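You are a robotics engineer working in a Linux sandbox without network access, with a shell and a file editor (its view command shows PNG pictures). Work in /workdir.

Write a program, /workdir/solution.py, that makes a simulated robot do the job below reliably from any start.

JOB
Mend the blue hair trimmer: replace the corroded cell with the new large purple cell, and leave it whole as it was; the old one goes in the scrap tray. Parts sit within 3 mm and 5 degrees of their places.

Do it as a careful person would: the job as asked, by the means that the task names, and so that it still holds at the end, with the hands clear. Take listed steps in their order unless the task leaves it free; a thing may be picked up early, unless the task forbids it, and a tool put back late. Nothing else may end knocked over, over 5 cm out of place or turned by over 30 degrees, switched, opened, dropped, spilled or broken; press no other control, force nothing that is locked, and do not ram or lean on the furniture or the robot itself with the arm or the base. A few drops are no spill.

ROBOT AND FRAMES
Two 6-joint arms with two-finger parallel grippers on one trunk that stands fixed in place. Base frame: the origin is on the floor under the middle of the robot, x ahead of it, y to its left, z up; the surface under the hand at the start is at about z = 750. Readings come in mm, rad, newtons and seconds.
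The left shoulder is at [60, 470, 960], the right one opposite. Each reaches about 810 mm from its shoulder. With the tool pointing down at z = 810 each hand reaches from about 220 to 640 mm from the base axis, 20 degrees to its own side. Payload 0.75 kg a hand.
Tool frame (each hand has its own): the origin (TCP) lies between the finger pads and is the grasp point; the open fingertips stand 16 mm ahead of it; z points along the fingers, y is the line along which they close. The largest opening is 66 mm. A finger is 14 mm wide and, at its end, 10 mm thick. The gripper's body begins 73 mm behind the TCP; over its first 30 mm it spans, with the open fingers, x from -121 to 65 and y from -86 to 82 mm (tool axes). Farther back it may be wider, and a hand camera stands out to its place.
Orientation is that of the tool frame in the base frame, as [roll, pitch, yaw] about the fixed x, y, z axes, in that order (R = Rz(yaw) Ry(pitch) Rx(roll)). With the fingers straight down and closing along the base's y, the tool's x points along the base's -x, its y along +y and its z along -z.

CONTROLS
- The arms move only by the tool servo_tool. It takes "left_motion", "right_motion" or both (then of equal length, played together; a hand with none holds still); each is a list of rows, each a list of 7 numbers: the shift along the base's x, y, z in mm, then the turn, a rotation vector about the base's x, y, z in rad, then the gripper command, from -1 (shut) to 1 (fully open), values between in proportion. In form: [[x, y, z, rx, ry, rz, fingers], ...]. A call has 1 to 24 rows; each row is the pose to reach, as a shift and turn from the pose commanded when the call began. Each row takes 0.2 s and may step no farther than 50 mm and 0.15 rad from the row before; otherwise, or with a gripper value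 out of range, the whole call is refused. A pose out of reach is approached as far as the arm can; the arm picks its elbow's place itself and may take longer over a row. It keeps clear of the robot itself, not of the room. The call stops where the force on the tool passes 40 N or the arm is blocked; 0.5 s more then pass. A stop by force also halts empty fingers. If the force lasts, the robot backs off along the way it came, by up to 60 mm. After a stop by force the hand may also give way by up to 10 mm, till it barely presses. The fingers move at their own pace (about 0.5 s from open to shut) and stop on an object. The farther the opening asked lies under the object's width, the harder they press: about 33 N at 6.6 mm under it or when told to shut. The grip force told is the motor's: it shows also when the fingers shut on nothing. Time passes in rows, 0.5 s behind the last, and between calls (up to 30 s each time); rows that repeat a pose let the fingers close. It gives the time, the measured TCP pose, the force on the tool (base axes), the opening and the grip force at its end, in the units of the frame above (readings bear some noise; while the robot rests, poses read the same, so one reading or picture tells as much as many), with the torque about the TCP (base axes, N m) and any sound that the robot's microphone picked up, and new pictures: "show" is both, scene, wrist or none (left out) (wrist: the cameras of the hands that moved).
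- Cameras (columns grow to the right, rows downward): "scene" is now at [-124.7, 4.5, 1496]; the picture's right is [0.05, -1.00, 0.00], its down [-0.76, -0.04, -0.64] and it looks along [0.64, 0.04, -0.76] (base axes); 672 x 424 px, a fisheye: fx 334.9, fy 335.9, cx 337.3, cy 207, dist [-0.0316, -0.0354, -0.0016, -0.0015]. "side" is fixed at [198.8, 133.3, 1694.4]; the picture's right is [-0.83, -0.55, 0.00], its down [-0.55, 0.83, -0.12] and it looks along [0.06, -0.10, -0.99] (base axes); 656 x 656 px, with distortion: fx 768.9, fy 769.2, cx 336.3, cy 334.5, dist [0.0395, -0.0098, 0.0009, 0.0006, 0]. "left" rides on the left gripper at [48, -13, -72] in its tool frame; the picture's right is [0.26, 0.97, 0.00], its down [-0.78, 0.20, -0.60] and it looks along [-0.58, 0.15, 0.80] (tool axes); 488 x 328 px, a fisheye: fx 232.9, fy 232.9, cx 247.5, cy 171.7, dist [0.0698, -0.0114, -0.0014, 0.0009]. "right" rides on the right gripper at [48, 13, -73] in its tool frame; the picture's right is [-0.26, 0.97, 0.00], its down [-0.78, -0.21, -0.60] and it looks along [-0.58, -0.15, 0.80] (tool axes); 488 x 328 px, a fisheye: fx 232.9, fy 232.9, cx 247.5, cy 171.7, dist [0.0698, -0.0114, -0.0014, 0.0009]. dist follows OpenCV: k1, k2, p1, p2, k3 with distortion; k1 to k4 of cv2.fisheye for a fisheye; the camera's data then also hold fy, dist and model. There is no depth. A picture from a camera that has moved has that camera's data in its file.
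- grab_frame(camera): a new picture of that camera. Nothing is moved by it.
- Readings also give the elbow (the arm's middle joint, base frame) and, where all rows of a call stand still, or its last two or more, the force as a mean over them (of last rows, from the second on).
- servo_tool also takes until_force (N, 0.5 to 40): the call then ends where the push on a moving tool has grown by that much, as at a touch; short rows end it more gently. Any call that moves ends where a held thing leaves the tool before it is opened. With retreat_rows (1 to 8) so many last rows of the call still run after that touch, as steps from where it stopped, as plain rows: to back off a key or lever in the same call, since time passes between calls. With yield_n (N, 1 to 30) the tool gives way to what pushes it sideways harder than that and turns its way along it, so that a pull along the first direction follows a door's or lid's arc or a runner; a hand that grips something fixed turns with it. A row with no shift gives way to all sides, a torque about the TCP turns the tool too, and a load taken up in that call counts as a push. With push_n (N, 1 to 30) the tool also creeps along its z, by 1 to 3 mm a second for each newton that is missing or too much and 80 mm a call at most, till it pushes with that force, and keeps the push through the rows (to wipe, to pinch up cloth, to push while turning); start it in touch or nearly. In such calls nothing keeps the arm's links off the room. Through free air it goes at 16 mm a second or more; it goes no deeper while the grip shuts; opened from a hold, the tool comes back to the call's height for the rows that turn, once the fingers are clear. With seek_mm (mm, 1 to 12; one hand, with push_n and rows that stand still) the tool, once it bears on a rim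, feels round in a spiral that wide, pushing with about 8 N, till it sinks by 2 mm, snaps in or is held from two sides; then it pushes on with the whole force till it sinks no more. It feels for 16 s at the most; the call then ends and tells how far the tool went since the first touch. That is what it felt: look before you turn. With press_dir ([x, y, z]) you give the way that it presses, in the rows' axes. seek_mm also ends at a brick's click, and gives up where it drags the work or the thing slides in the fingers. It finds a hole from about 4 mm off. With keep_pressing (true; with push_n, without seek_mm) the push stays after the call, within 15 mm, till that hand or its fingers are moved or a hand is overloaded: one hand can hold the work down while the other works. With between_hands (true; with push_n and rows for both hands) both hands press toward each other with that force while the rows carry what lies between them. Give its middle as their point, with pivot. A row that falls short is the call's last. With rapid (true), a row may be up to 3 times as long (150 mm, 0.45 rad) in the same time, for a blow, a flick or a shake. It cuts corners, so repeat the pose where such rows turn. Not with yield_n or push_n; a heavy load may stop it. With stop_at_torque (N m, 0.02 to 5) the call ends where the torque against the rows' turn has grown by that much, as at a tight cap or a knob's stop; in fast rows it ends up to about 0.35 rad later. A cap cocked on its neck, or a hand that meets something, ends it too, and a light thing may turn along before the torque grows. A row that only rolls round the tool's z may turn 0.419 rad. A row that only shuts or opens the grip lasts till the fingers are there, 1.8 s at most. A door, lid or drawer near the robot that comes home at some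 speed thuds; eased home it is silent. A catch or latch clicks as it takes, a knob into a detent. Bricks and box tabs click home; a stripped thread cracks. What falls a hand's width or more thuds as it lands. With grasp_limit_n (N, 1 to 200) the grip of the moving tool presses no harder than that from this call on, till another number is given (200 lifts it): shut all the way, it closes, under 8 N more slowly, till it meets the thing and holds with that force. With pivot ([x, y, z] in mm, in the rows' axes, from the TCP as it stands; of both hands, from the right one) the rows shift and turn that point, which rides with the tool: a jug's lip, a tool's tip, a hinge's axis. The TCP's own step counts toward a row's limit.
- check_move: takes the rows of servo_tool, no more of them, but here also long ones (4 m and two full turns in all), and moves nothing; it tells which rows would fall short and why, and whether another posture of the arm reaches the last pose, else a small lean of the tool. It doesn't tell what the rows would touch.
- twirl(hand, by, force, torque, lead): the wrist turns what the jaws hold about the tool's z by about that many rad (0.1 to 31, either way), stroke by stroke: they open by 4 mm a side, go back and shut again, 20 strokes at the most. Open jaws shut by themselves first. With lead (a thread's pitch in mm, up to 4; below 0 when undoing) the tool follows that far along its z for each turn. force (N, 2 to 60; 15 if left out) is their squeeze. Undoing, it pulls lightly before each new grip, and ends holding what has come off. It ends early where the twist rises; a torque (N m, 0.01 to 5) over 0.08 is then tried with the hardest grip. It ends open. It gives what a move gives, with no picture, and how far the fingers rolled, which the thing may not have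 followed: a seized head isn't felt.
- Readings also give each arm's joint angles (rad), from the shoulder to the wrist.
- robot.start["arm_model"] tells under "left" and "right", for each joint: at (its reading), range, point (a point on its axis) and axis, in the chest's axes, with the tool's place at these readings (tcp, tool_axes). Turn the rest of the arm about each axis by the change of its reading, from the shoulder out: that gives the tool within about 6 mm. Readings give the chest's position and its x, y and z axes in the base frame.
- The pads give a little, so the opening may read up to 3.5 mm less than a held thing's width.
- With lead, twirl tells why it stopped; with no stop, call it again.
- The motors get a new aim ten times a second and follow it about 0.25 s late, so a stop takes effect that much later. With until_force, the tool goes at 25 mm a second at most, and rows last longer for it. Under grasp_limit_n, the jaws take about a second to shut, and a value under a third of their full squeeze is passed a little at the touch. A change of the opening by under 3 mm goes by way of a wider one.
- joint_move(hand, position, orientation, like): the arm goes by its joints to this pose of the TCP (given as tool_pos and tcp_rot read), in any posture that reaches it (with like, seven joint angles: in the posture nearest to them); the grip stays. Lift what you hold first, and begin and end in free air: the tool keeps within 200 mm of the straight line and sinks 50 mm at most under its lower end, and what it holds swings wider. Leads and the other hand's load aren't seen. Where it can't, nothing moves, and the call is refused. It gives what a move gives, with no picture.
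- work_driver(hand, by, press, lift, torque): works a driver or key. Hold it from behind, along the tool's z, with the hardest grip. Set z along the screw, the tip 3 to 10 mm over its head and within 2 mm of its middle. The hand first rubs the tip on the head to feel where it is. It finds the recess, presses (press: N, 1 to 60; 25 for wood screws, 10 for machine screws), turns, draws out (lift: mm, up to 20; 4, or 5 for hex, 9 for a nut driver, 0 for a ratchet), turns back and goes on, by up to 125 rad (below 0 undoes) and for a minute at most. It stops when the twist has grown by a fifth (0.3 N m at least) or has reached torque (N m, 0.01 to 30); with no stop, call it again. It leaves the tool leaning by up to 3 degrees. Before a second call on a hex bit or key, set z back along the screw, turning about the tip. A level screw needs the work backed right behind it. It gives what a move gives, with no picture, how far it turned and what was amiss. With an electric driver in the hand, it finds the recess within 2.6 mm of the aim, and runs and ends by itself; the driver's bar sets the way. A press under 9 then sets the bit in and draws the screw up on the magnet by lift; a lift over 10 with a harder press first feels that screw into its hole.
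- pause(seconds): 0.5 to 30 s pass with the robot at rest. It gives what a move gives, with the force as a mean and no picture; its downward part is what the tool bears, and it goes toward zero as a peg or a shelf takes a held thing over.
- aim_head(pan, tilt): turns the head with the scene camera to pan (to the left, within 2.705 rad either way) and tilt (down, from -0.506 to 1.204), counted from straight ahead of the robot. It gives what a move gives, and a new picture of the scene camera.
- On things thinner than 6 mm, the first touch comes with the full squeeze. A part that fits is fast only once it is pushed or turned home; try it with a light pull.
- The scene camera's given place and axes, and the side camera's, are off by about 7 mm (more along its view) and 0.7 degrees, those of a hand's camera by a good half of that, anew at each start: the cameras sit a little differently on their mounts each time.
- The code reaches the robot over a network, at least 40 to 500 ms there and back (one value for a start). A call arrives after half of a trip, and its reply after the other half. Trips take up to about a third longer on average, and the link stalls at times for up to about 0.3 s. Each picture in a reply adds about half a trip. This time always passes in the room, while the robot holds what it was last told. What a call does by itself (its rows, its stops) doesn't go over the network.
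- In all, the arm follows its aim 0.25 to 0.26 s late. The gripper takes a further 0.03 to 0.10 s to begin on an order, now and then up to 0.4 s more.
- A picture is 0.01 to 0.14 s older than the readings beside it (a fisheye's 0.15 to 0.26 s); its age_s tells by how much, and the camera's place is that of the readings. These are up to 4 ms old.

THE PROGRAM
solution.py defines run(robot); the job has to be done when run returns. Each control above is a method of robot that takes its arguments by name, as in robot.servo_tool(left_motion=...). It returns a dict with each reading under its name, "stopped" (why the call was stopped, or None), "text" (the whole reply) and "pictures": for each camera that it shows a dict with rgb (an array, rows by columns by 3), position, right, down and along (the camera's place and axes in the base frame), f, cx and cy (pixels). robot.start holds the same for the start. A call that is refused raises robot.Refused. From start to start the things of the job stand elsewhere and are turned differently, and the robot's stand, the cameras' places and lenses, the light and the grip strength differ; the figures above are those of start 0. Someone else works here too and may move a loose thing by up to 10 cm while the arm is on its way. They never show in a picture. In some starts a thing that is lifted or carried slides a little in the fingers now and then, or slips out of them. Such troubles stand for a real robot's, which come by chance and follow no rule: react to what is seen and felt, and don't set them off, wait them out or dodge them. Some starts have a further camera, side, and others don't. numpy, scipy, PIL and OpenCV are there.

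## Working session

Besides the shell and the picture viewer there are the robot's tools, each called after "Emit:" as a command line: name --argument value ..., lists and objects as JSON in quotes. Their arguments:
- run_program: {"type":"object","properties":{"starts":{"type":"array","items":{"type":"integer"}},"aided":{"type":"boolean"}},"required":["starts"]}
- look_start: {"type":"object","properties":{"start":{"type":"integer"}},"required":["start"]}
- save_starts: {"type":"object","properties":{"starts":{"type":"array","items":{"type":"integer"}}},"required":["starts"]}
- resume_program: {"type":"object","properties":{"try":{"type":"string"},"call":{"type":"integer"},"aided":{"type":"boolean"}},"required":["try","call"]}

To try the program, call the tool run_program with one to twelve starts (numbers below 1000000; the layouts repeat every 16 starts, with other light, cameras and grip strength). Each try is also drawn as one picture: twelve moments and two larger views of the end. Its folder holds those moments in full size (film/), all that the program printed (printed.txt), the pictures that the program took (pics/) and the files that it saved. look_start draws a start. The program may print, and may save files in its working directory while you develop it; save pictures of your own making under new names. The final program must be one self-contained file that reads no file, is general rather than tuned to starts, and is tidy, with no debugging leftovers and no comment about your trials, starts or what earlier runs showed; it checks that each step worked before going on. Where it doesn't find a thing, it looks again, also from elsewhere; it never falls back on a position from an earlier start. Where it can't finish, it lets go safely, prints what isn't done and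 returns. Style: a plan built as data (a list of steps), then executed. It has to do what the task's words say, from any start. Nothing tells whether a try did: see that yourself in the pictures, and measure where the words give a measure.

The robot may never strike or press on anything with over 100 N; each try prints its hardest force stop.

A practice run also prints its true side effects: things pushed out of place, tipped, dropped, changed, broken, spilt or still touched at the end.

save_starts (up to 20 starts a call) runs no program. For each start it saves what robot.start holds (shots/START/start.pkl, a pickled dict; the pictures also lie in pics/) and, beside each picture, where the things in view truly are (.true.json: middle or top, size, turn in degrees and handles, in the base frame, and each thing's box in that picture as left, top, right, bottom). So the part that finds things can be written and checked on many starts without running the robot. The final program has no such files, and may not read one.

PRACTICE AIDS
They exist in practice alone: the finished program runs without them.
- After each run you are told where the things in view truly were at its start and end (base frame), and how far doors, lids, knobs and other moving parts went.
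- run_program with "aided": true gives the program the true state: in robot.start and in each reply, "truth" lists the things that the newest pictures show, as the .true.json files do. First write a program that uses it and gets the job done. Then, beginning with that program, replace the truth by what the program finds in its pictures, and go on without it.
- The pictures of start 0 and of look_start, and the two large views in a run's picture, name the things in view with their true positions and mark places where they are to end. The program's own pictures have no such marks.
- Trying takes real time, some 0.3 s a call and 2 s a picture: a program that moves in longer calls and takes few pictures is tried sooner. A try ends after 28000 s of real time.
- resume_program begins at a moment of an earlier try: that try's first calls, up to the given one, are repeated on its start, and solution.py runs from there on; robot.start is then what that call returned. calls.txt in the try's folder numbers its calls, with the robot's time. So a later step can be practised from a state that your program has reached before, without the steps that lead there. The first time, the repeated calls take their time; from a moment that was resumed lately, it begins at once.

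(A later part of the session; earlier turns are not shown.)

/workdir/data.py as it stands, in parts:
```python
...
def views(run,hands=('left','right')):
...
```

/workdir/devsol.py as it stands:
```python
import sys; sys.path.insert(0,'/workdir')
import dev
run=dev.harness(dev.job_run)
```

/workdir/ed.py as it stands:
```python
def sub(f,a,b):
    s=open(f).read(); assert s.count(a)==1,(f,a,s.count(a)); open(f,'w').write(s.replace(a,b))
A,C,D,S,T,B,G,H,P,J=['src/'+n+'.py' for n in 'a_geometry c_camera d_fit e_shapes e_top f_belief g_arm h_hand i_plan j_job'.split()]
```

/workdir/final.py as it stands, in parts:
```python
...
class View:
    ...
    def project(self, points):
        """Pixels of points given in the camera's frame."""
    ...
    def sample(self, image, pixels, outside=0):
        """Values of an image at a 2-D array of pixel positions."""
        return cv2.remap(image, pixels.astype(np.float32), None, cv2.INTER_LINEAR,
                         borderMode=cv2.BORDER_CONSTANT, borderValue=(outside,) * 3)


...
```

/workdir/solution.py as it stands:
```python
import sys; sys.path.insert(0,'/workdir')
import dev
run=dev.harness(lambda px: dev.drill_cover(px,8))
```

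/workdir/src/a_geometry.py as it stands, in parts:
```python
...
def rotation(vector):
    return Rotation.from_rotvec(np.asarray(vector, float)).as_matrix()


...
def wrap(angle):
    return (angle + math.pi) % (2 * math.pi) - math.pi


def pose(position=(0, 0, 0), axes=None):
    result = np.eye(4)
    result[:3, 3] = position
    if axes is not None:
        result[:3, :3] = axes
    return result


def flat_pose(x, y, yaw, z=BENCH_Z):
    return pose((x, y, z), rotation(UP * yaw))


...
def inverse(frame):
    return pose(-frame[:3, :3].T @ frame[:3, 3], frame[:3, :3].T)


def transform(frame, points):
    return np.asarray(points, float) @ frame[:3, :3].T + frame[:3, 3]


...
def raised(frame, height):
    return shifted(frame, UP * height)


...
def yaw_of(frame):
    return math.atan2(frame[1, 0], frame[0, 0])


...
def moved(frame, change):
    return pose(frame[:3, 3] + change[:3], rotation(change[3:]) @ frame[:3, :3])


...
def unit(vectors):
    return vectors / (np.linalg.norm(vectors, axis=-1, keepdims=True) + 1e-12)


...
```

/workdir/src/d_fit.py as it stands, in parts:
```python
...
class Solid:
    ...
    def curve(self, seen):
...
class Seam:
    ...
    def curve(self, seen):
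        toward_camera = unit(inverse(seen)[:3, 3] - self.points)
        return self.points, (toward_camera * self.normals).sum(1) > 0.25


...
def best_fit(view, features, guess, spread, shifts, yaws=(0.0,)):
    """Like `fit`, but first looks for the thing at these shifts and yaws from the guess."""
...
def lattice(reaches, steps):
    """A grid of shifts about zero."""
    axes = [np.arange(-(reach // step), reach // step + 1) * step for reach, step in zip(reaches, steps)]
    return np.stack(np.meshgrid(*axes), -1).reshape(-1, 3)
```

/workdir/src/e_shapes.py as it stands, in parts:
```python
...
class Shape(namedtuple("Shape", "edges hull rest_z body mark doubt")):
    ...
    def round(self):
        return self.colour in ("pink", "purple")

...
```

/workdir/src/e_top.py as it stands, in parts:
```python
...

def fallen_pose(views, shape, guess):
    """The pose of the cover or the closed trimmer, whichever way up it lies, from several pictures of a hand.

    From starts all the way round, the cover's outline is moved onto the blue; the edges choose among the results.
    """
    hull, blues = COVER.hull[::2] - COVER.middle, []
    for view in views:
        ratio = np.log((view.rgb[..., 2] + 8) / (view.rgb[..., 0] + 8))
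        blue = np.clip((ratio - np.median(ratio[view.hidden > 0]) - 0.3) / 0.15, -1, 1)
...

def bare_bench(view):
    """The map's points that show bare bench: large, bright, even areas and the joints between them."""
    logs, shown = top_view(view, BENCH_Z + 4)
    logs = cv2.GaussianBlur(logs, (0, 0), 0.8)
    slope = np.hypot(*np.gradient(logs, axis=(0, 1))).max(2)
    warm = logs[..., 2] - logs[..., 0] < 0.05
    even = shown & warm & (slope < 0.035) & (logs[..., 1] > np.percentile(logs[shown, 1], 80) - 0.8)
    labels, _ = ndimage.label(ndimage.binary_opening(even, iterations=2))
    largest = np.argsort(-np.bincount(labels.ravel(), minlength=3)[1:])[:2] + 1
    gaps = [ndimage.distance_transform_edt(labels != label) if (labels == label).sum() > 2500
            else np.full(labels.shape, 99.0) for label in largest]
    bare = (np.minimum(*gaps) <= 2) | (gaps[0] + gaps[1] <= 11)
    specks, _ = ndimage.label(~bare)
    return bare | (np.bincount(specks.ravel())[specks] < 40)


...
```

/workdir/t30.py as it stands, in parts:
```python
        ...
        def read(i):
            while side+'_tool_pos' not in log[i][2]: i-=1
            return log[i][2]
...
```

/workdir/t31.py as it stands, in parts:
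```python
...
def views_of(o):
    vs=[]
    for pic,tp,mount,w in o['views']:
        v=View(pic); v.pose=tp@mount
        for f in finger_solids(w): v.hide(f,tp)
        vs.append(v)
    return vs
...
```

```bash
cd /workdir && cat > t32.py <<'EOF'
from t31 import *
R=pickle.load(open('studies_h.pkl','rb'))
def raw(view):
    ratio = np.log((view.rgb[..., 2] + 8) / (view.rgb[..., 0] + 8))
    return np.float32(np.clip((ratio - np.median(ratio[view.hidden > 0]) - 0.3) / 0.15, -1, 1))*(view.hidden==0)
PTS=lattice((6,3,0),(3,3,1))+(2.6,0,29.2)
def button(view,blue,seen):
    facing=unit(inverse(seen)[:3,3]-PTS.mean(0))[2]
    return -view.sample(blue,view.project(transform(seen,PTS))[None]).mean()*(facing>0.25)
T=[]
for o,res in zip(D,R):
    vs=views_of(o); bl=[raw(v) for v in vs]; rows=[]
    for h in res:
        f=vs[-1].pose@h[-1][0]; tilt=np.degrees(math.acos(np.clip(f[2,2],-1,1)))
        rows.append((sum(s*c for _,s,c in h),sum(button(v,b,x[0]) for v,b,x in zip(vs,bl,h)),tilt,np.degrees(abs(wrap(yaw_of(f)-np.radians(o['yaw']))))))
    T.append(np.array(rows))
for W in (0,10,20,40):
    bad=[];marg=[]
    for o,t in zip(D,T):
        s=t[:,0]+W*t[:,1]; i=s.argmax(); good=(abs(t[:,2]-o['tilt'])<25)&(t[:,3]<25)
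        m=(s[good].max() if good.any() else -1)-(s[~good].max()); marg.append(m)
        if not good[i]: bad.append(f"{o['tag']} n{len(o['views'])} true t{o['tilt']} got t{t[i,2]:.0f} yawerr {t[i,3]:.0f} m {m:.0f}")
    print(W,len(bad),np.percentile(marg,(5,10,15,25,50)).round()); print('\n'.join('   '+b for b in bad))
EOF
python t32.py
```

```text
0 5 [-0.  8. 14. 22. 31.]
   032_start1:295 n1 true t15 got t137 yawerr 180 m -24
   033_start15:189 n3 true t16 got t166 yawerr 1 m -10
   033_start7:675 n3 true t25 got t143 yawerr 1 m -16
   034_start15:682 n3 true t0 got t175 yawerr 1 m -1
   034_start7:796 n1 true t180 got t90 yawerr 73 m -21
10 2 [16. 27. 30. 36. 48.]
   032_start1:295 n1 true t15 got t137 yawerr 180 m -30
   034_start7:796 n1 true t180 got t90 yawerr 73 m -21
20 2 [25. 30. 36. 45. 66.]
   032_start1:295 n1 true t15 got t137 yawerr 180 m -37
   034_start7:796 n1 true t180 got t90 yawerr 73 m -21
40 2 [ 28.  35.  40.  56. 104.]
   032_start1:295 n1 true t15 got t137 yawerr 180 m -50
   034_start7:796 n1 true t180 got t90 yawerr 73 m -21
```

```bash
cd /workdir && cat > /tmp/e1.py <<'EOF'
from ed import *
s=open(T).read()
a=s.index('def fallen_pose'); b=s.index('def bare_bench')
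new='''def blueness(view):
    """How blue (1) or not (-1) each pixel of a hand's picture is, beside the grey of the fingers."""
    ratio = np.log((view.rgb[..., 2] + 8) / (view.rgb[..., 0] + 8))
    return np.clip((ratio - np.median(ratio[view.hidden > 0]) - 0.3) / 0.15, -1, 1)


def fallen_pose(views, shape, guess):
    """The pose of the cover or the closed trimmer, whichever way up it lies, from several pictures of a hand.

    From starts all the way round, the cover's outline is moved onto the blue. The edges and the white button
    choose among the results.
    """
    hull, button = COVER.hull[::2] - COVER.middle, lattice((6, 3, 0), (3, 3, 1)) + BUTTON.points.mean(0)
    blues = [cv2.morphologyEx(cv2.medianBlur(blueness(view), 3), cv2.MORPH_CLOSE, np.ones((13, 13)))
             * (view.hidden == 0) for view in views]
    scale = np.array([1, 1, 1, 0.01, 0.01, 0.01])

    def mismatch(change, start):
        total = 0.0
        for view, blue in zip(views, blues):
            pixels = view.project(transform(inverse(view.pose) @ moved(start, change * scale), hull))
            mask = cv2.fillConvexPoly(np.zeros_like(view.hidden), cv2.convexHull(np.int32(pixels + 0.5)), 1)
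            total -= cv2.mean(blue, mask)[0] * cv2.countNonZero(mask)
        return total

    def merit(view, result):
        blue = view.sample(blueness(view) * (view.hidden == 0), view.project(transform(result.seen, button[None])))
        return result.count * result.share - 20 * blue.mean() * BUTTON.curve(result.seen)[1].all()

    results = []
    for yaw, roll in itertools.product((0, math.pi), np.radians(range(0, 360, 45))):
        start = raised(guess, 10) @ pose(COVER.middle, rotation(UP * yaw) @ rotation((roll, 0, 0)))
        change = optimize.minimize(mismatch, np.zeros(6), (start,), "Nelder-Mead", options=dict(
            initial_simplex=12 * np.eye(7, 6), xatol=0.5, fatol=20, maxfev=400)).x
        frame = moved(start, change * scale) @ pose(-COVER.middle)
        fits = [best_fit(view, shape.edges, inverse(view.pose) @ frame, (5, 5, 5, 0.15, 0.06, 0.05),
                         lattice((4, 4, 4), (2, 2, 2))) for view in views]
        results.append((sum(map(merit, views, fits)), views[-1].pose @ fits[-1].seen))
    return max(results, key=lambda result: result[0])[1]


'''
open(T,'w').write(s[:a]+new+s[b:])
EOF
PYTHONPATH=/workdir python /tmp/e1.py
cat > t33.py <<'EOF'
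from t31 import *
for o in D:
    if o['tag'] in ('033_start15:189','034_start15:682','034_start10:576','034_start10:688'):
        vs=views_of(o); g=flat_pose(*o['prior'][:2,3],yaw_of(o['prior']),COVER.rest_z)
        f=fallen_pose(vs,COVER,g); print(o['tag'],o['tilt'],np.degrees(math.acos(f[2,2])))
EOF
python t33.py; cp devsol.py solution.py
```

```text
033_start15:189 16 9.992151457238943
034_start10:576 18 14.933564321317991
034_start10:688 180 171.81893536517381
034_start15:682 0 3.8530462649576367
```

Emit:
run_program --starts '[48,49,50,51,52,53,54,55,56,57,58,59]'

```text
start 48: the program ran to its end; ended at 401 s after 271 calls; force stops 0; side effects: none; picture: runs/035_start48/film.png
truly, at the start (base frame, mm): large trimmer shell middle [416.0, 158.0, 764.0], turned -58.0 degrees; large purple cell middle [294.0, 191.0, 759.0], turned 111.0 degrees; blue trimmer cover middle [425.0, 144.0, 769.0], turned -58.0 degrees; scrap tray top [313.0, -21.0, 754.0], turned 107.0 degrees; scrap tray middle [313.0, -21.0, 762.0], turned 107.0 degrees; battery cell middle [555.0, 20.0, 759.0], turned 180.0 degrees; battery cell middle [555.0, 62.0, 759.0], turned 180.0 degrees; flux brush middle [518.0, -153.0, 754.0], turned -92.0 degrees; spare cell tray middle [555.0, 60.0, 754.0], turned 90.0 degrees; brass wool pot middle [584.0, -68.0, 766.0], turned 90.0 degrees; battery cell middle [555.0, 104.0, 759.0], turned 180.0 degrees; flux tin lid middle [584.0, -148.0, 768.0], turned 90.0 degrees; new parts tray middle [325.0, 320.0, 756.0], turned -90.0 degrees; flux tin middle [584.0, -148.0, 761.0], turned 90.0 degrees; cordless soldering iron middle [654.0, -100.0, 784.0], turned 90.0 degrees; computer mouse middle [585.0, -250.0,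 772.0], turned 174.0 degrees
truly, at the end (base frame, mm): large trimmer shell middle [403.0, 158.0, 764.0], turned -59.0 degrees; large purple cell middle [431.0, 113.0, 763.0], turned -60.0 degrees; blue trimmer cover middle [412.0, 143.0, 769.0], turned -58.0 degrees; corroded cell middle [312.0, -19.0, 763.0], turned 106.0 degrees; scrap tray top [313.0, -21.0, 754.0], turned 107.0 degrees; new parts tray middle [325.0, 320.0, 756.0], turned -90.0 degrees; contact cleaner nozzle middle [584.0, -416.0, 964.0], slid to -0.0 (shut 0.0, open 3.0); stubby screwdriver middle [518.0, -310.0, 766.0], turned 95.0 degrees; contact cleaner can middle [584.0, -408.0, 853.0], turned 90.0 degrees; cell charger plug middle [575.0, 427.0, 806.0], turned 0.0 degrees; clear tape roll middle [582.0, -348.0, 762.0], turned 90.0 degrees; stiff cleaning brush middle [522.0, -582.0, 754.0], turned 93.0 degrees; cell charger cord middle [584.0, 335.0, 757.0]; computer mouse middle [585.0, -250.0, 772.0], turned 174.0 degrees; flux brush middle [518.0, -153.0, 754.0], turned -92.0 degrees; thermal pad blister pack middle [620.0, -485.0, 756.0], turned 78.0 degrees
truly, parts that move: contact cleaner nozzle slides from 0 (shut) to 3 (open) mm: -0 at the start, -0 to -0 on the way, -0 at the end; charger button slides from 0 (shut) to 1 (open) mm: -0 at the start, -0 to -0 on the way, -0 at the end; combination pliers handle turns from 0 (shut) to 28 (open) degrees: 0 at the start, 0 to 0 on the way, 0 at the end; cell tester spring contact slides from -1 (shut) to 2 (open) mm: -0.6 at the start, -0.6 to -0.6 on the way, -0.6 at the end
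Done: the trimmer has its new cell and is closed; the corroded cell is in the scrap tray.
END calls 271 t 401.4 real 786 cpu 57

start 49: the program ran to its end; ended at 354 s after 275 calls; force stops 0; side effects: none; picture: runs/035_start49/film.png
truly, at the start (base frame, mm): large trimmer shell middle [475.0, 71.0, 764.0], turned -90.0 degrees; large purple cell middle [374.0, 96.0, 759.0], turned 171.0 degrees; blue trimmer cover middle [475.0, 54.0, 769.0], turned -90.0 degrees; scrap tray top [380.0, -185.0, 754.0], turned -90.0 degrees; scrap tray middle [380.0, -185.0, 762.0], turned -90.0 degrees; new parts tray middle [375.0, 220.0, 756.0], turned -90.0 degrees; flux brush middle [568.0, -253.0, 754.0], turned -92.0 degrees; battery cell middle [605.0, -80.0, 759.0], turned 180.0 degrees; battery cell middle [605.0, -38.0, 759.0], turned 180.0 degrees; spare cell tray middle [605.0, -40.0, 754.0], turned 90.0 degrees; brass wool pot middle [634.0, -168.0, 766.0], turned 90.0 degrees; battery cell middle [605.0, 4.0, 759.0], turned 180.0 degrees; flux tin lid middle [634.0, -248.0, 768.0], turned 90.0 degrees; flux tin middle [634.0, -248.0, 761.0], turned 90.0 degrees; cell charger plug middle [625.0, 327.0, 806.0], turned 0.0 degrees; cell charger cord middle [634.0, 235.0, 757.0]
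truly, at the end (base frame, mm): large trimmer shell middle [471.0, 77.0, 764.0], turned -92.0 degrees; large purple cell middle [469.0, 24.0, 763.0], turned -93.0 degrees; blue trimmer cover middle [470.0, 60.0, 769.0], turned -92.0 degrees; corroded cell middle [379.0, -183.0, 763.0], turned 89.0 degrees; scrap tray top [380.0, -185.0, 754.0], turned -90.0 degrees; new parts tray middle [375.0, 220.0, 756.0], turned -90.0 degrees; scrap tray middle [380.0, -185.0, 762.0], turned -90.0 degrees; stubby screwdriver middle [568.0, -410.0, 766.0], turned 95.0 degrees; contact cleaner nozzle middle [634.0, -516.0, 964.0], slid to -0.0 (shut 0.0, open 3.0); flux brush middle [568.0, -253.0, 754.0], turned -92.0 degrees; contact cleaner can middle [634.0, -508.0, 853.0], turned 90.0 degrees; cell charger plug middle [625.0, 327.0, 806.0], turned 0.0 degrees; computer mouse middle [635.0, -350.0, 772.0], turned 174.0 degrees; clear tape roll middle [632.0, -448.0, 762.0], turned 90.0 degrees; flux tin lid middle [634.0, -248.0, 768.0], turned 90.0 degrees; flux tin middle [634.0, -248.0, 761.0], turned 90.0 degrees
truly, parts that move: contact cleaner nozzle slides from 0 (shut) to 3 (open) mm: -0 at the start, -0 to -0 on the way, -0 at the end; charger button slides from 0 (shut) to 1 (open) mm: -0 at the start, -0 to -0 on the way, -0 at the end; cell charger spring contact slides from -1 (shut) to 2 (open) mm: -0.6 at the start, -0.6 to -0.6 on the way, -0.6 at the end; cell tester spring contact slides from -1 (shut) to 2 (open) mm: -0.6 at the start, -0.6 to -0.6 on the way, -0.6 at the end
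Done: the trimmer has its new cell and is closed; the corroded cell is in the scrap tray.
END calls 275 t 354.4 real 724 cpu 35

start 50: the program ran to its end; ended at 572 s after 308 calls; force stops 0; side effects: none; picture: runs/035_start50/film.png
truly, at the start (base frame, mm): large trimmer shell middle [459.0, 29.0, 764.0], turned -10.0 degrees; large purple cell middle [370.0, 303.0, 759.0], turned -55.0 degrees; blue trimmer cover middle [476.0, 26.0, 769.0], turned -10.0 degrees; scrap tray top [430.0, -185.0, 754.0], turned -90.0 degrees; scrap tray middle [430.0, -185.0, 762.0], turned -90.0 degrees; new parts tray middle [425.0, 220.0, 756.0], turned -90.0 degrees; battery cell middle [655.0, -80.0, 759.0], turned 180.0 degrees; battery cell middle [655.0, -38.0, 759.0], turned 180.0 degrees; spare cell tray middle [655.0, -40.0, 754.0], turned 90.0 degrees; battery cell middle [655.0, 4.0, 759.0], turned 180.0 degrees; flux brush middle [618.0, -253.0, 754.0], turned -92.0 degrees; brass wool pot middle [684.0, -168.0, 766.0], turned 90.0 degrees
truly, at the end (base frame, mm): large trimmer shell middle [460.0, 31.0, 764.0], turned -12.0 degrees; large purple cell middle [512.0, 20.0, 763.0], turned -12.0 degrees; blue trimmer cover middle [477.0, 28.0, 769.0], turned -12.0 degrees; corroded cell middle [431.0, -185.0, 763.0], turned 89.0 degrees; scrap tray top [430.0, -185.0, 754.0], turned -90.0 degrees; new parts tray middle [425.0, 220.0, 756.0], turned -90.0 degrees; scrap tray middle [430.0, -185.0, 762.0], turned -90.0 degrees; stubby screwdriver middle [618.0, -410.0, 766.0], turned 95.0 degrees; flux brush middle [618.0, -253.0, 754.0], turned -92.0 degrees; contact cleaner nozzle middle [684.0, -516.0, 964.0], slid to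 -0.0 (shut 0.0, open 3.0); cell charger plug middle [675.0, 327.0, 806.0], turned 0.0 degrees; contact cleaner can middle [684.0, -508.0, 853.0], turned 90.0 degrees
truly, parts that move: contact cleaner nozzle slides from 0 (shut) to 3 (open) mm: -0 at the start, -0 to -0 on the way, -0 at the end; charger button slides from 0 (shut) to 1 (open) mm: -0 at the start, -0 to -0 on the way, -0 at the end; soldering iron button slides from 0 (shut) to 1 (open) mm: -0 at the start, -0 to -0 on the way, -0 at the end; cell charger spring contact slides from -1 (shut) to 2 (open) mm: -0.6 at the start, -0.6 to -0.6 on the way, -0.6 at the end
Trouble: stopped in row 11 (right hand): the held thing left the tool; the commanded pose is now the measured 
Done: the trimmer has its new cell and is closed; the corroded cell is in the scrap tray.
END calls 308 t 571.9 real 982 cpu 61

start 51: the program ran to its end; ended at 373 s after 267 calls; force stops 0; side effects: none; picture: runs/035_start51/film.png
truly, at the start (base frame, mm): large trimmer shell middle [363.0, 41.0, 764.0], turned -57.0 degrees; large purple cell middle [230.0, 123.0, 759.0], turned 3.0 degrees; blue trimmer cover middle [373.0, 27.0, 769.0], turned -57.0 degrees; scrap tray top [280.0, -185.0, 754.0], turned -90.0 degrees; new parts tray middle [275.0, 220.0, 756.0], turned -90.0 degrees; charger button middle [558.0, 120.0, 775.0], slid to -0.0 (shut 0.0, open 1.0); cell charger cord middle [534.0, 235.0, 757.0]; cell charger plug middle [525.0, 327.0, 806.0], turned 0.0 degrees; cell charger spring contact middle [587.0, 112.0, 780.0], slid to -0.6 (shut -1.0, open 2.0); battery cell middle [505.0, 4.0, 759.0], turned 180.0 degrees; cell charger middle [570.0, 90.0, 768.0], turned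 -90.0 degrees; scrap tray middle [280.0, -185.0, 762.0], turned -90.0 degrees; battery cell middle [505.0, -80.0, 759.0], turned 180.0 degrees; battery cell middle [505.0, -38.0, 759.0], turned 180.0 degrees; spare cell tray middle [505.0, -40.0, 754.0], turned 90.0 degrees; brass wool pot middle [534.0, -168.0, 766.0], turned 90.0 degrees
truly, at the end (base frame, mm): large trimmer shell middle [362.0, 44.0, 764.0], turned -56.0 degrees; large trimmer motor middle [344.0, 70.0, 763.0], turned -56.0 degrees; switch board middle [364.0, 41.0, 764.0], turned -56.0 degrees; large purple cell middle [392.0, 0.0, 764.0], turned -56.0 degrees; blue trimmer cover middle [372.0, 29.0, 769.0], turned -56.0 degrees; corroded cell middle [280.0, -181.0, 763.0], turned -50.0 degrees; scrap tray top [280.0, -185.0, 754.0], turned -90.0 degrees; new parts tray middle [275.0, 220.0, 756.0], turned -90.0 degrees; stubby screwdriver middle [468.0, -410.0, 766.0], turned 95.0 degrees; contact cleaner nozzle middle [534.0, -516.0, 964.0], slid to -0.0 (shut 0.0, open 3.0); scrap tray middle [280.0, -185.0, 762.0], turned -90.0 degrees; cell charger plug middle [525.0, 327.0, 806.0], turned 0.0 degrees; contact cleaner can middle [534.0, -508.0, 853.0], turned 90.0 degrees; flux brush middle [468.0, -253.0, 754.0], turned -92.0 degrees; computer mouse middle [535.0, -350.0, 772.0], turned 174.0 degrees; clear tape roll middle [532.0, -448.0, 762.0], turned 90.0 degrees
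truly, parts that move: charger button slides from 0 (shut) to 1 (open) mm: -0 at the start, -0 to -0 on the way, -0 at the end; cell charger spring contact slides from -1 (shut) to 2 (open) mm: -0.6 at the start, -0.6 to -0.6 on the way, -0.6 at the end; contact cleaner nozzle slides from 0 (shut) to 3 (open) mm: -0 at the start, -0 to -0 on the way, -0 at the end; cell tester spring contact slides from -1 (shut) to 2 (open) mm: -0.6 at the start, -0.6 to -0.6 on the way, -0.6 at the end
Done: the trimmer has its new cell and is closed; the corroded cell is in the scrap tray.
END calls 267 t 372.7 real 760 cpu 47

start 52: the program ran to its end; ended at 299 s after 194 calls; force stops 0; side effects: none; picture: runs/035_start52/film.png
truly, at the start (base frame, mm): large trimmer shell middle [353.0, 22.0, 764.0], turned -104.0 degrees; large purple cell middle [251.0, -60.0, 759.0], turned 76.0 degrees; blue trimmer cover middle [349.0, 5.0, 769.0], turned -104.0 degrees; scrap tray top [280.0, -185.0, 754.0], turned -90.0 degrees; scrap tray middle [280.0, -185.0, 762.0], turned -90.0 degrees; flux brush middle [468.0, -253.0, 754.0], turned -92.0 degrees; brass wool pot middle [534.0, -168.0, 766.0], turned 90.0 degrees; flux tin lid middle [534.0, -248.0, 768.0], turned 90.0 degrees; flux tin middle [534.0, -248.0, 761.0], turned 90.0 degrees; battery cell middle [505.0, -80.0, 759.0], turned 180.0 degrees; battery cell middle [505.0, -38.0, 759.0], turned 180.0 degrees; spare cell tray middle [505.0, -40.0, 754.0], turned 90.0 degrees; cordless soldering iron middle [604.0, -200.0, 784.0], turned 90.0 degrees; new parts tray middle [275.0, 220.0, 756.0], turned -90.0 degrees; computer mouse middle [535.0, -350.0, 772.0], turned 174.0 degrees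; soldering iron stand middle [604.0, -228.0, 770.0], turned 90.0 degrees
truly, at the end (base frame, mm): large trimmer shell middle [350.0, 20.0, 764.0], turned -106.0 degrees; large trimmer motor middle [359.0, 51.0, 763.0], turned -106.0 degrees; switch board middle [349.0, 17.0, 764.0], turned -106.0 degrees; large purple cell middle [335.0, -30.0, 763.0], turned -106.0 degrees; blue trimmer cover middle [345.0, 4.0, 769.0], turned -106.0 degrees; corroded cell middle [286.0, -183.0, 763.0], turned 89.0 degrees; scrap tray top [280.0, -185.0, 754.0], turned -90.0 degrees; new parts tray middle [275.0, 220.0, 756.0], turned -90.0 degrees; stubby screwdriver middle [468.0, -410.0, 766.0], turned 95.0 degrees; contact cleaner nozzle middle [534.0, -516.0, 964.0], slid to -0.0 (shut 0.0, open 3.0); scrap tray middle [280.0, -185.0, 762.0], turned -90.0 degrees; contact cleaner can middle [534.0, -508.0, 853.0], turned 90.0 degrees; cell charger plug middle [525.0, 327.0, 806.0], turned 0.0 degrees; flux brush middle [468.0, -253.0, 754.0], turned -92.0 degrees; computer mouse middle [535.0, -350.0, 772.0], turned 174.0 degrees; clear tape roll middle [532.0, -448.0, 762.0], turned 90.0 degrees
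truly, parts that move: contact cleaner nozzle slides from 0 (shut) to 3 (open) mm: -0 at the start, -0 to -0 on the way, -0 at the end; charger button slides from 0 (shut) to 1 (open) mm: -0 at the start, -0 to -0 on the way, -0 at the end; cell charger spring contact slides from -1 (shut) to 2 (open) mm: -0.6 at the start, -0.6 to -0.6 on the way, -0.6 at the end
Done: the trimmer has its new cell and is closed; the corroded cell is in the scrap tray.
END calls 194 t 299.3 real 614 cpu 32

start 53: the program ran to its end; ended at 440 s after 271 calls; force stops 0; side effects: none; picture: runs/035_start53/film.png
truly, at the start (base frame, mm): large trimmer shell middle [408.0, 15.0, 764.0], turned -118.0 degrees; large purple cell middle [363.0, 272.0, 759.0], turned 120.0 degrees; blue trimmer cover middle [400.0, 0.0, 769.0], turned -118.0 degrees; scrap tray top [421.0, -165.0, 754.0], turned 104.0 degrees; scrap tray middle [421.0, -165.0, 762.0], turned 104.0 degrees; new parts tray middle [375.0, 170.0, 756.0], turned -90.0 degrees; battery cell middle [605.0, -88.0, 759.0], turned -180.0 degrees; battery cell middle [605.0, -130.0, 759.0], turned -180.0 degrees; battery cell middle [605.0, -46.0, 759.0], turned -180.0 degrees; spare cell tray middle [605.0, -90.0, 754.0], turned 90.0 degrees; flux brush middle [568.0, -303.0, 754.0], turned -92.0 degrees; brass wool pot middle [634.0, -218.0, 766.0], turned 90.0 degrees; cell charger plug middle [625.0, 277.0, 806.0], turned 0.0 degrees; flux tin lid middle [634.0, -298.0, 768.0], turned 90.0 degrees; flux tin middle [634.0, -298.0, 761.0], turned 90.0 degrees; charger button middle [658.0, 70.0, 775.0], slid to -0.0 (shut 0.0, open 1.0)
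truly, at the end (base frame, mm): large trimmer shell middle [409.0, 14.0, 764.0], turned -119.0 degrees; large purple cell middle [384.0, -32.0, 763.0], turned -120.0 degrees; blue trimmer cover middle [401.0, -1.0, 769.0], turned -119.0 degrees; corroded cell middle [422.0, -163.0, 763.0], turned 103.0 degrees; scrap tray top [421.0, -165.0, 754.0], turned 104.0 degrees; new parts tray middle [375.0, 170.0, 756.0], turned -90.0 degrees; scrap tray middle [421.0, -165.0, 762.0], turned 104.0 degrees; stubby screwdriver middle [568.0, -460.0, 766.0], turned 95.0 degrees; flux brush middle [568.0, -303.0, 754.0], turned -92.0 degrees; contact cleaner nozzle middle [634.0, -566.0, 964.0], slid to -0.0 (shut 0.0, open 3.0); cell charger plug middle [625.0, 277.0, 806.0], turned 0.0 degrees; contact cleaner can middle [634.0, -558.0, 853.0], turned 90.0 degrees; computer mouse middle [635.0, -400.0, 772.0], turned 174.0 degrees; clear tape roll middle [632.0, -498.0, 762.0], turned 90.0 degrees; flux tin lid middle [634.0, -298.0, 768.0], turned 90.0 degrees; flux tin middle [634.0, -298.0, 761.0], turned 90.0 degrees
truly, parts that move: charger button slides from 0 (shut) to 1 (open) mm: -0 at the start, -0 to -0 on the way, -0 at the end; contact cleaner nozzle slides from 0 (shut) to 3 (open) mm: -0 at the start, -0 to -0 on the way, -0 at the end
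Done: the trimmer has its new cell and is closed; the corroded cell is in the scrap tray.
END calls 271 t 439.7 real 812 cpu 42

start 54: the program ran to its end; ended at 431 s after 267 calls; force stops 0; side effects: none; picture: runs/035_start54/film.png
truly, at the start (base frame, mm): large trimmer shell middle [381.0, 90.0, 764.0], turned -63.0 degrees; large purple cell middle [368.0, 422.0, 759.0], turned 153.0 degrees; blue trimmer cover middle [389.0, 75.0, 769.0], turned -63.0 degrees; scrap tray top [330.0, -85.0, 754.0], turned -90.0 degrees; scrap tray middle [330.0, -85.0, 762.0], turned -90.0 degrees; flux brush middle [518.0, -153.0, 754.0], turned -92.0 degrees; battery cell middle [555.0, 20.0, 759.0], turned 180.0 degrees; brass wool pot middle [584.0, -68.0, 766.0], turned 90.0 degrees; battery cell middle [555.0, 62.0, 759.0], turned 180.0 degrees; spare cell tray middle [555.0, 60.0, 754.0], turned 90.0 degrees; flux tin lid middle [584.0, -148.0, 768.0], turned 90.0 degrees; flux tin middle [584.0, -148.0, 761.0], turned 90.0 degrees; battery cell middle [555.0, 104.0, 759.0], turned 180.0 degrees; new parts tray middle [325.0, 320.0, 756.0], turned -90.0 degrees; soldering iron button middle [654.0, -118.0, 794.0], slid to -0.0 (shut 0.0, open 1.0); cordless soldering iron middle [654.0, -100.0, 784.0], turned 90.0 degrees
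truly, at the end (base frame, mm): large trimmer shell middle [386.0, 82.0, 764.0], turned -65.0 degrees; large purple cell middle [409.0, 34.0, 763.0], turned -65.0 degrees; blue trimmer cover middle [394.0, 66.0, 769.0], turned -65.0 degrees; corroded cell middle [332.0, -83.0, 763.0], turned -89.0 degrees; scrap tray top [330.0, -85.0, 754.0], turned -90.0 degrees; new parts tray middle [325.0, 320.0, 756.0], turned -90.0 degrees; contact cleaner nozzle middle [584.0, -416.0, 964.0], slid to -0.0 (shut 0.0, open 3.0); stubby screwdriver middle [518.0, -310.0, 766.0], turned 95.0 degrees; contact cleaner can middle [584.0, -408.0, 853.0], turned 90.0 degrees; cell charger plug middle [575.0, 427.0, 806.0], turned 0.0 degrees; stiff cleaning brush middle [522.0, -582.0, 754.0], turned 93.0 degrees; cell charger cord middle [584.0, 335.0, 757.0]; clear tape roll middle [582.0, -348.0, 762.0], turned 90.0 degrees; scrap tray middle [330.0, -85.0, 762.0], turned -90.0 degrees; computer mouse middle [585.0, -250.0, 772.0], turned 174.0 degrees; flux brush middle [518.0, -153.0, 754.0], turned -92.0 degrees
truly, parts that move: soldering iron button slides from 0 (shut) to 1 (open) mm: -0 at the start, -0 to -0 on the way, -0 at the end; contact cleaner nozzle slides from 0 (shut) to 3 (open) mm: -0 at the start, -0 to -0 on the way, -0 at the end; charger button slides from 0 (shut) to 1 (open) mm: -0 at the start, -0 to -0 on the way, -0 at the end; cell charger spring contact slides from -1 (shut) to 2 (open) mm: -0.6 at the start, -0.6 to -0.6 on the way, -0.6 at the end
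Done: the trimmer has its new cell and is closed; the corroded cell is in the scrap tray.
END calls 267 t 430.9 real 827 cpu 35

start 55: the program ran to its end; ended at 443 s after 282 calls; force stops 0; side effects: none; picture: runs/035_start55/film.png
truly, at the start (base frame, mm): large trimmer shell middle [357.0, 77.0, 764.0], turned -127.0 degrees; large purple cell middle [329.0, 199.0, 759.0], turned 11.0 degrees; blue trimmer cover middle [347.0, 63.0, 769.0], turned -127.0 degrees; scrap tray top [330.0, -135.0, 754.0], turned -90.0 degrees; cell charger plug middle [575.0, 377.0, 806.0], turned 0.0 degrees; scrap tray middle [330.0, -135.0, 762.0], turned -90.0 degrees; cell charger cord middle [584.0, 285.0, 757.0]; new parts tray middle [325.0, 270.0, 756.0], turned -90.0 degrees; battery cell middle [555.0, -30.0, 759.0], turned 180.0 degrees; charger button middle [608.0, 170.0, 775.0], slid to -0.0 (shut 0.0, open 1.0); flux brush middle [518.0, -203.0, 754.0], turned -92.0 degrees; battery cell middle [555.0, 12.0, 759.0], turned 180.0 degrees; spare cell tray middle [555.0, 10.0, 754.0], turned 90.0 degrees; brass wool pot middle [584.0, -118.0, 766.0], turned 90.0 degrees; battery cell middle [555.0, 54.0, 759.0], turned 180.0 degrees; cell charger middle [620.0, 140.0, 768.0], turned -90.0 degrees
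truly, at the end (base frame, mm): large trimmer shell middle [358.0, 71.0, 764.0], turned -125.0 degrees; large purple cell middle [328.0, 28.0, 763.0], turned -125.0 degrees; blue trimmer cover middle [349.0, 57.0, 769.0], turned -125.0 degrees; corroded cell middle [334.0, -130.0, 763.0], turned -90.0 degrees; scrap tray top [330.0, -135.0, 754.0], turned -90.0 degrees; new parts tray middle [325.0, 270.0, 756.0], turned -90.0 degrees; contact cleaner nozzle middle [584.0, -466.0, 964.0], slid to -0.0 (shut 0.0, open 3.0); stubby screwdriver middle [518.0, -360.0, 766.0], turned 95.0 degrees; contact cleaner can middle [584.0, -458.0, 853.0], turned 90.0 degrees; cell charger plug middle [575.0, 377.0, 806.0], turned 0.0 degrees; scrap tray middle [330.0, -135.0, 762.0], turned -90.0 degrees; clear tape roll middle [582.0, -398.0, 762.0], turned 90.0 degrees; computer mouse middle [585.0, -300.0, 772.0], turned 174.0 degrees; flux brush middle [518.0, -203.0, 754.0], turned -92.0 degrees; cell charger cord middle [584.0, 285.0, 757.0]; stiff cleaning brush middle [522.0, -632.0, 754.0], turned 93.0 degrees
truly, parts that move: charger button slides from 0 (shut) to 1 (open) mm: -0 at the start, -0 to -0 on the way, -0 at the end; soldering iron button slides from 0 (shut) to 1 (open) mm: -0 at the start, -0 to -0 on the way, -0 at the end; contact cleaner nozzle slides from 0 (shut) to 3 (open) mm: -0 at the start, -0 to -0 on the way, -0 at the end; cell charger spring contact slides from -1 (shut) to 2 (open) mm: -0.6 at the start, -0.6 to -0.6 on the way, -0.6 at the end
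Done: the trimmer has its new cell and is closed; the corroded cell is in the scrap tray.
END calls 282 t 443.0 real 862 cpu 57

start 56: the program ran to its end; ended at 555 s after 298 calls; force stops 0; side effects: none; picture: runs/035_start56/film.png
truly, at the start (base frame, mm): large trimmer shell middle [423.0, -23.0, 764.0], turned -129.0 degrees; large purple cell middle [387.0, 131.0, 759.0], turned 36.0 degrees; blue trimmer cover middle [412.0, -37.0, 769.0], turned -129.0 degrees; scrap tray top [430.0, -185.0, 754.0], turned -90.0 degrees; scrap tray middle [430.0, -185.0, 762.0], turned -90.0 degrees; new parts tray middle [425.0, 220.0, 756.0], turned -90.0 degrees; flux brush middle [618.0, -253.0, 754.0], turned -92.0 degrees; battery cell middle [655.0, -80.0, 759.0], turned -180.0 degrees; brass wool pot middle [684.0, -168.0, 766.0], turned 90.0 degrees; battery cell middle [655.0, -38.0, 759.0], turned -180.0 degrees; spare cell tray middle [655.0, -40.0, 754.0], turned 90.0 degrees; flux tin lid middle [684.0, -248.0, 768.0], turned 90.0 degrees; flux tin middle [684.0, -248.0, 761.0], turned 90.0 degrees; battery cell middle [655.0, 4.0, 759.0], turned -180.0 degrees; stubby screwdriver middle [618.0, -410.0, 766.0], turned 95.0 degrees; computer mouse middle [685.0, -350.0, 772.0], turned 174.0 degrees
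truly, at the end (base frame, mm): large trimmer shell middle [430.0, -14.0, 764.0], turned -131.0 degrees; large trimmer motor middle [450.0, 10.0, 763.0], turned -131.0 degrees; switch board middle [428.0, -17.0, 764.0], turned -131.0 degrees; large purple cell middle [396.0, -54.0, 763.0], turned -132.0 degrees; blue trimmer cover middle [419.0, -27.0, 769.0], turned -131.0 degrees; corroded cell middle [432.0, -183.0, 763.0], turned -91.0 degrees; scrap tray top [430.0, -185.0, 754.0], turned -90.0 degrees; new parts tray middle [425.0, 220.0, 756.0], turned -90.0 degrees; scrap tray middle [430.0, -185.0, 762.0], turned -90.0 degrees; stubby screwdriver middle [618.0, -410.0, 766.0], turned 95.0 degrees; flux brush middle [618.0, -253.0, 754.0], turned -92.0 degrees; contact cleaner nozzle middle [684.0, -516.0, 964.0], slid to -0.0 (shut 0.0, open 3.0); cell charger plug middle [675.0, 327.0, 806.0], turned 0.0 degrees; contact cleaner can middle [684.0, -508.0, 853.0], turned 90.0 degrees
truly, parts that move: contact cleaner nozzle slides from 0 (shut) to 3 (open) mm: -0 at the start, -0 to -0 on the way, -0 at the end; charger button slides from 0 (shut) to 1 (open) mm: -0 at the start, -0 to -0 on the way, -0 at the end; soldering iron button slides from 0 (shut) to 1 (open) mm: -0 at the start, -0 to -0 on the way, -0 at the end
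Trouble: the cover lies elsewhere
Done: the trimmer has its new cell and is closed; the corroded cell is in the scrap tray.
END calls 298 t 555.2 real 977 cpu 50

start 57: the program ran to its end; ended at 411 s after 274 calls; force stops 0; side effects: none; picture: runs/035_start57/film.png
truly, at the start (base frame, mm): large trimmer shell middle [387.0, -55.0, 764.0], turned -168.0 degrees; large purple cell middle [318.0, 45.0, 759.0], turned 77.0 degrees; blue trimmer cover middle [370.0, -59.0, 769.0], turned -168.0 degrees; scrap tray top [380.0, -235.0, 754.0], turned -90.0 degrees; scrap tray middle [380.0, -235.0, 762.0], turned -90.0 degrees; new parts tray middle [375.0, 170.0, 756.0], turned -90.0 degrees; flux brush middle [568.0, -303.0, 754.0], turned -92.0 degrees; battery cell middle [605.0, -130.0, 759.0], turned -180.0 degrees; brass wool pot middle [634.0, -218.0, 766.0], turned 90.0 degrees; flux tin lid middle [634.0, -298.0, 768.0], turned 90.0 degrees; flux tin middle [634.0, -298.0, 761.0], turned 90.0 degrees; battery cell middle [605.0, -88.0, 759.0], turned -180.0 degrees; spare cell tray middle [605.0, -90.0, 754.0], turned 90.0 degrees; battery cell middle [605.0, -46.0, 759.0], turned -180.0 degrees; cell charger plug middle [625.0, 277.0, 806.0], turned 0.0 degrees; stubby screwdriver middle [568.0, -460.0, 766.0], turned 95.0 degrees
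truly, at the end (base frame, mm): large trimmer shell middle [392.0, -50.0, 764.0], turned -172.0 degrees; large trimmer motor middle [424.0, -46.0, 763.0], turned -172.0 degrees; switch board middle [389.0, -51.0, 764.0], turned -172.0 degrees; large purple cell middle [340.0, -58.0, 763.0], turned -171.0 degrees; blue trimmer cover middle [375.0, -53.0, 769.0], turned -172.0 degrees; corroded cell middle [383.0, -230.0, 763.0], turned -89.0 degrees; scrap tray top [380.0, -235.0, 754.0], turned -90.0 degrees; scrap tray middle [380.0, -235.0, 762.0], turned -90.0 degrees; new parts tray middle [375.0, 170.0, 756.0], turned -90.0 degrees; stubby screwdriver middle [568.0, -460.0, 766.0], turned 95.0 degrees; flux brush middle [568.0, -303.0, 754.0], turned -92.0 degrees; contact cleaner nozzle middle [634.0, -566.0, 964.0], slid to -0.0 (shut 0.0, open 3.0); contact cleaner can middle [634.0, -558.0, 853.0], turned 90.0 degrees; computer mouse middle [635.0, -400.0, 772.0], turned 174.0 degrees; cell charger plug middle [625.0, 277.0, 806.0], turned 0.0 degrees; flux tin lid middle [634.0, -298.0, 768.0], turned 90.0 degrees
truly, parts that move: contact cleaner nozzle slides from 0 (shut) to 3 (open) mm: -0 at the start, -0 to -0 on the way, -0 at the end; charger button slides from 0 (shut) to 1 (open) mm: -0 at the start, -0 to -0 on the way, -0 at the end; cell charger spring contact slides from -1 (shut) to 2 (open) mm: -0.6 at the start, -0.6 to -0.6 on the way, -0.6 at the end
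Trouble: something is in the way of the cover
Trouble: the cover lies elsewhere
Done: the trimmer has its new cell and is closed; the corroded cell is in the scrap tray.
END calls 274 t 411.2 real 821 cpu 51

start 58: the program ran to its end; ended at 715 s after 416 calls; force stops 0; side effects: none; picture: runs/035_start58/film.png
truly, at the start (base frame, mm): large trimmer shell middle [396.0, -44.0, 764.0], turned -129.0 degrees; large purple cell middle [278.0, 6.0, 759.0], turned -82.0 degrees; blue trimmer cover middle [385.0, -58.0, 769.0], turned -129.0 degrees; scrap tray top [330.0, -235.0, 754.0], turned -90.0 degrees; scrap tray middle [330.0, -235.0, 762.0], turned -90.0 degrees; flux brush middle [518.0, -303.0, 754.0], turned -92.0 degrees; flux tin lid middle [584.0, -298.0, 768.0], turned 90.0 degrees; new parts tray middle [325.0, 170.0, 756.0], turned -90.0 degrees; flux tin middle [584.0, -298.0, 761.0], turned 90.0 degrees; brass wool pot middle [584.0, -218.0, 766.0], turned 90.0 degrees; computer mouse middle [585.0, -400.0, 772.0], turned 174.0 degrees; battery cell middle [555.0, -130.0, 759.0], turned 180.0 degrees; stubby screwdriver middle [518.0, -460.0, 766.0], turned 95.0 degrees; contact cleaner nozzle middle [584.0, -566.0, 964.0], slid to -0.0 (shut 0.0, open 3.0); cordless soldering iron middle [654.0, -250.0, 784.0], turned 90.0 degrees; battery cell middle [555.0, -88.0, 759.0], turned 180.0 degrees
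truly, at the end (base frame, mm): large trimmer shell middle [402.0, -42.0, 764.0], turned -131.0 degrees; large purple cell middle [368.0, -82.0, 763.0], turned -131.0 degrees; blue trimmer cover middle [391.0, -55.0, 769.0], turned -131.0 degrees; corroded cell middle [331.0, -234.0, 763.0], turned -89.0 degrees; scrap tray top [330.0, -235.0, 754.0], turned -90.0 degrees; scrap tray middle [330.0, -235.0, 762.0], turned -90.0 degrees; new parts tray middle [325.0, 170.0, 756.0], turned -90.0 degrees; stubby screwdriver middle [518.0, -460.0, 766.0], turned 95.0 degrees; flux brush middle [518.0, -303.0, 754.0], turned -92.0 degrees; contact cleaner nozzle middle [584.0, -566.0, 964.0], slid to -0.0 (shut 0.0, open 3.0); computer mouse middle [585.0, -400.0, 772.0], turned 174.0 degrees; contact cleaner can middle [584.0, -558.0, 853.0], turned 90.0 degrees; cell charger plug middle [575.0, 277.0, 806.0], turned 0.0 degrees; flux tin lid middle [584.0, -298.0, 768.0], turned 90.0 degrees; clear tape roll middle [582.0, -498.0, 762.0], turned 90.0 degrees; flux tin middle [584.0, -298.0, 761.0], turned 90.0 degrees
truly, parts that move: contact cleaner nozzle slides from 0 (shut) to 3 (open) mm: -0 at the start, -0 to -0 on the way, -0 at the end; charger button slides from 0 (shut) to 1 (open) mm: -0 at the start, -0 to -0 on the way, -0 at the end; cell charger spring contact slides from -1 (shut) to 2 (open) mm: -0.6 at the start, -0.6 to -0.6 on the way, -0.6 at the end; soldering iron button slides from 0 (shut) to 1 (open) mm: -0 at the start, -0 to -0 on the way, -0 at the end
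Trouble: the cover doesn't snap in
Done: the trimmer has its new cell and is closed; the corroded cell is in the scrap tray.
END calls 416 t 715.1 real 1228 cpu 73

start 59: the program ran to its end; ended at 556 s after 303 calls; force stops 0; side effects: none; picture: runs/035_start59/film.png
truly, at the start (base frame, mm): large trimmer shell middle [487.0, 88.0, 764.0], turned -133.0 degrees; large purple cell middle [556.0, 223.0, 759.0], turned 82.0 degrees; blue trimmer cover middle [476.0, 75.0, 769.0], turned -133.0 degrees; scrap tray top [430.0, -85.0, 754.0], turned -90.0 degrees; new parts tray middle [425.0, 320.0, 756.0], turned -90.0 degrees; scrap tray middle [430.0, -85.0, 762.0], turned -90.0 degrees; flux brush middle [618.0, -153.0, 754.0], turned -92.0 degrees; battery cell middle [655.0, 104.0, 759.0], turned -180.0 degrees; cell charger plug middle [675.0, 427.0, 806.0], turned 0.0 degrees; charger button middle [708.0, 220.0, 775.0], slid to -0.0 (shut 0.0, open 1.0); battery cell middle [655.0, 62.0, 759.0], turned -180.0 degrees; cell charger cord middle [684.0, 335.0, 757.0]; flux tin lid middle [684.0, -148.0, 768.0], turned 90.0 degrees; battery cell middle [655.0, 20.0, 759.0], turned -180.0 degrees; spare cell tray middle [655.0, 60.0, 754.0], turned 90.0 degrees; brass wool pot middle [684.0, -68.0, 766.0], turned 90.0 degrees
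truly, at the end (base frame, mm): large trimmer shell middle [388.0, 111.0, 764.0], turned -100.0 degrees; large purple cell middle [379.0, 59.0, 763.0], turned -101.0 degrees; blue trimmer cover middle [379.0, 93.0, 769.0], turned -102.0 degrees; corroded cell middle [435.0, -82.0, 763.0], turned -90.0 degrees; scrap tray top [431.0, -84.0, 754.0], turned -90.0 degrees; new parts tray middle [425.0, 320.0, 756.0], turned -90.0 degrees; scrap tray middle [431.0, -84.0, 762.0], turned -90.0 degrees; stubby screwdriver middle [618.0, -310.0, 766.0], turned 95.0 degrees; contact cleaner nozzle middle [684.0, -416.0, 964.0], slid to -0.0 (shut 0.0, open 3.0); contact cleaner can middle [684.0, -408.0, 853.0], turned 90.0 degrees; cell charger plug middle [675.0, 427.0, 806.0], turned 0.0 degrees
truly, parts that move: charger button slides from 0 (shut) to 1 (open) mm: -0 at the start, -0 to -0 on the way, -0 at the end; contact cleaner nozzle slides from 0 (shut) to 3 (open) mm: -0 at the start, -0 to -0 on the way, -0 at the end; cell tester spring contact slides from -1 (shut) to 2 (open) mm: -0.6 at the start, -0.6 to -0.6 on the way, -0.6 at the end; soldering iron button slides from 0 (shut) to 1 (open) mm: -0 at the start, -0 to -0 on the way, -0 at the end; cell charger spring contact slides from -1 (shut) to 2 (open) mm: -0.6 at the start, -0.6 to -0.6 on the way, -0.6 at the end
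Trouble: the trimmer lies elsewhere
Trouble: no hand gets at the trimmer x8
Not done: put the cover back on; put the trimmer back where it lay; take the hands clear
END calls 303 t 556.1 real 966 cpu 68
```

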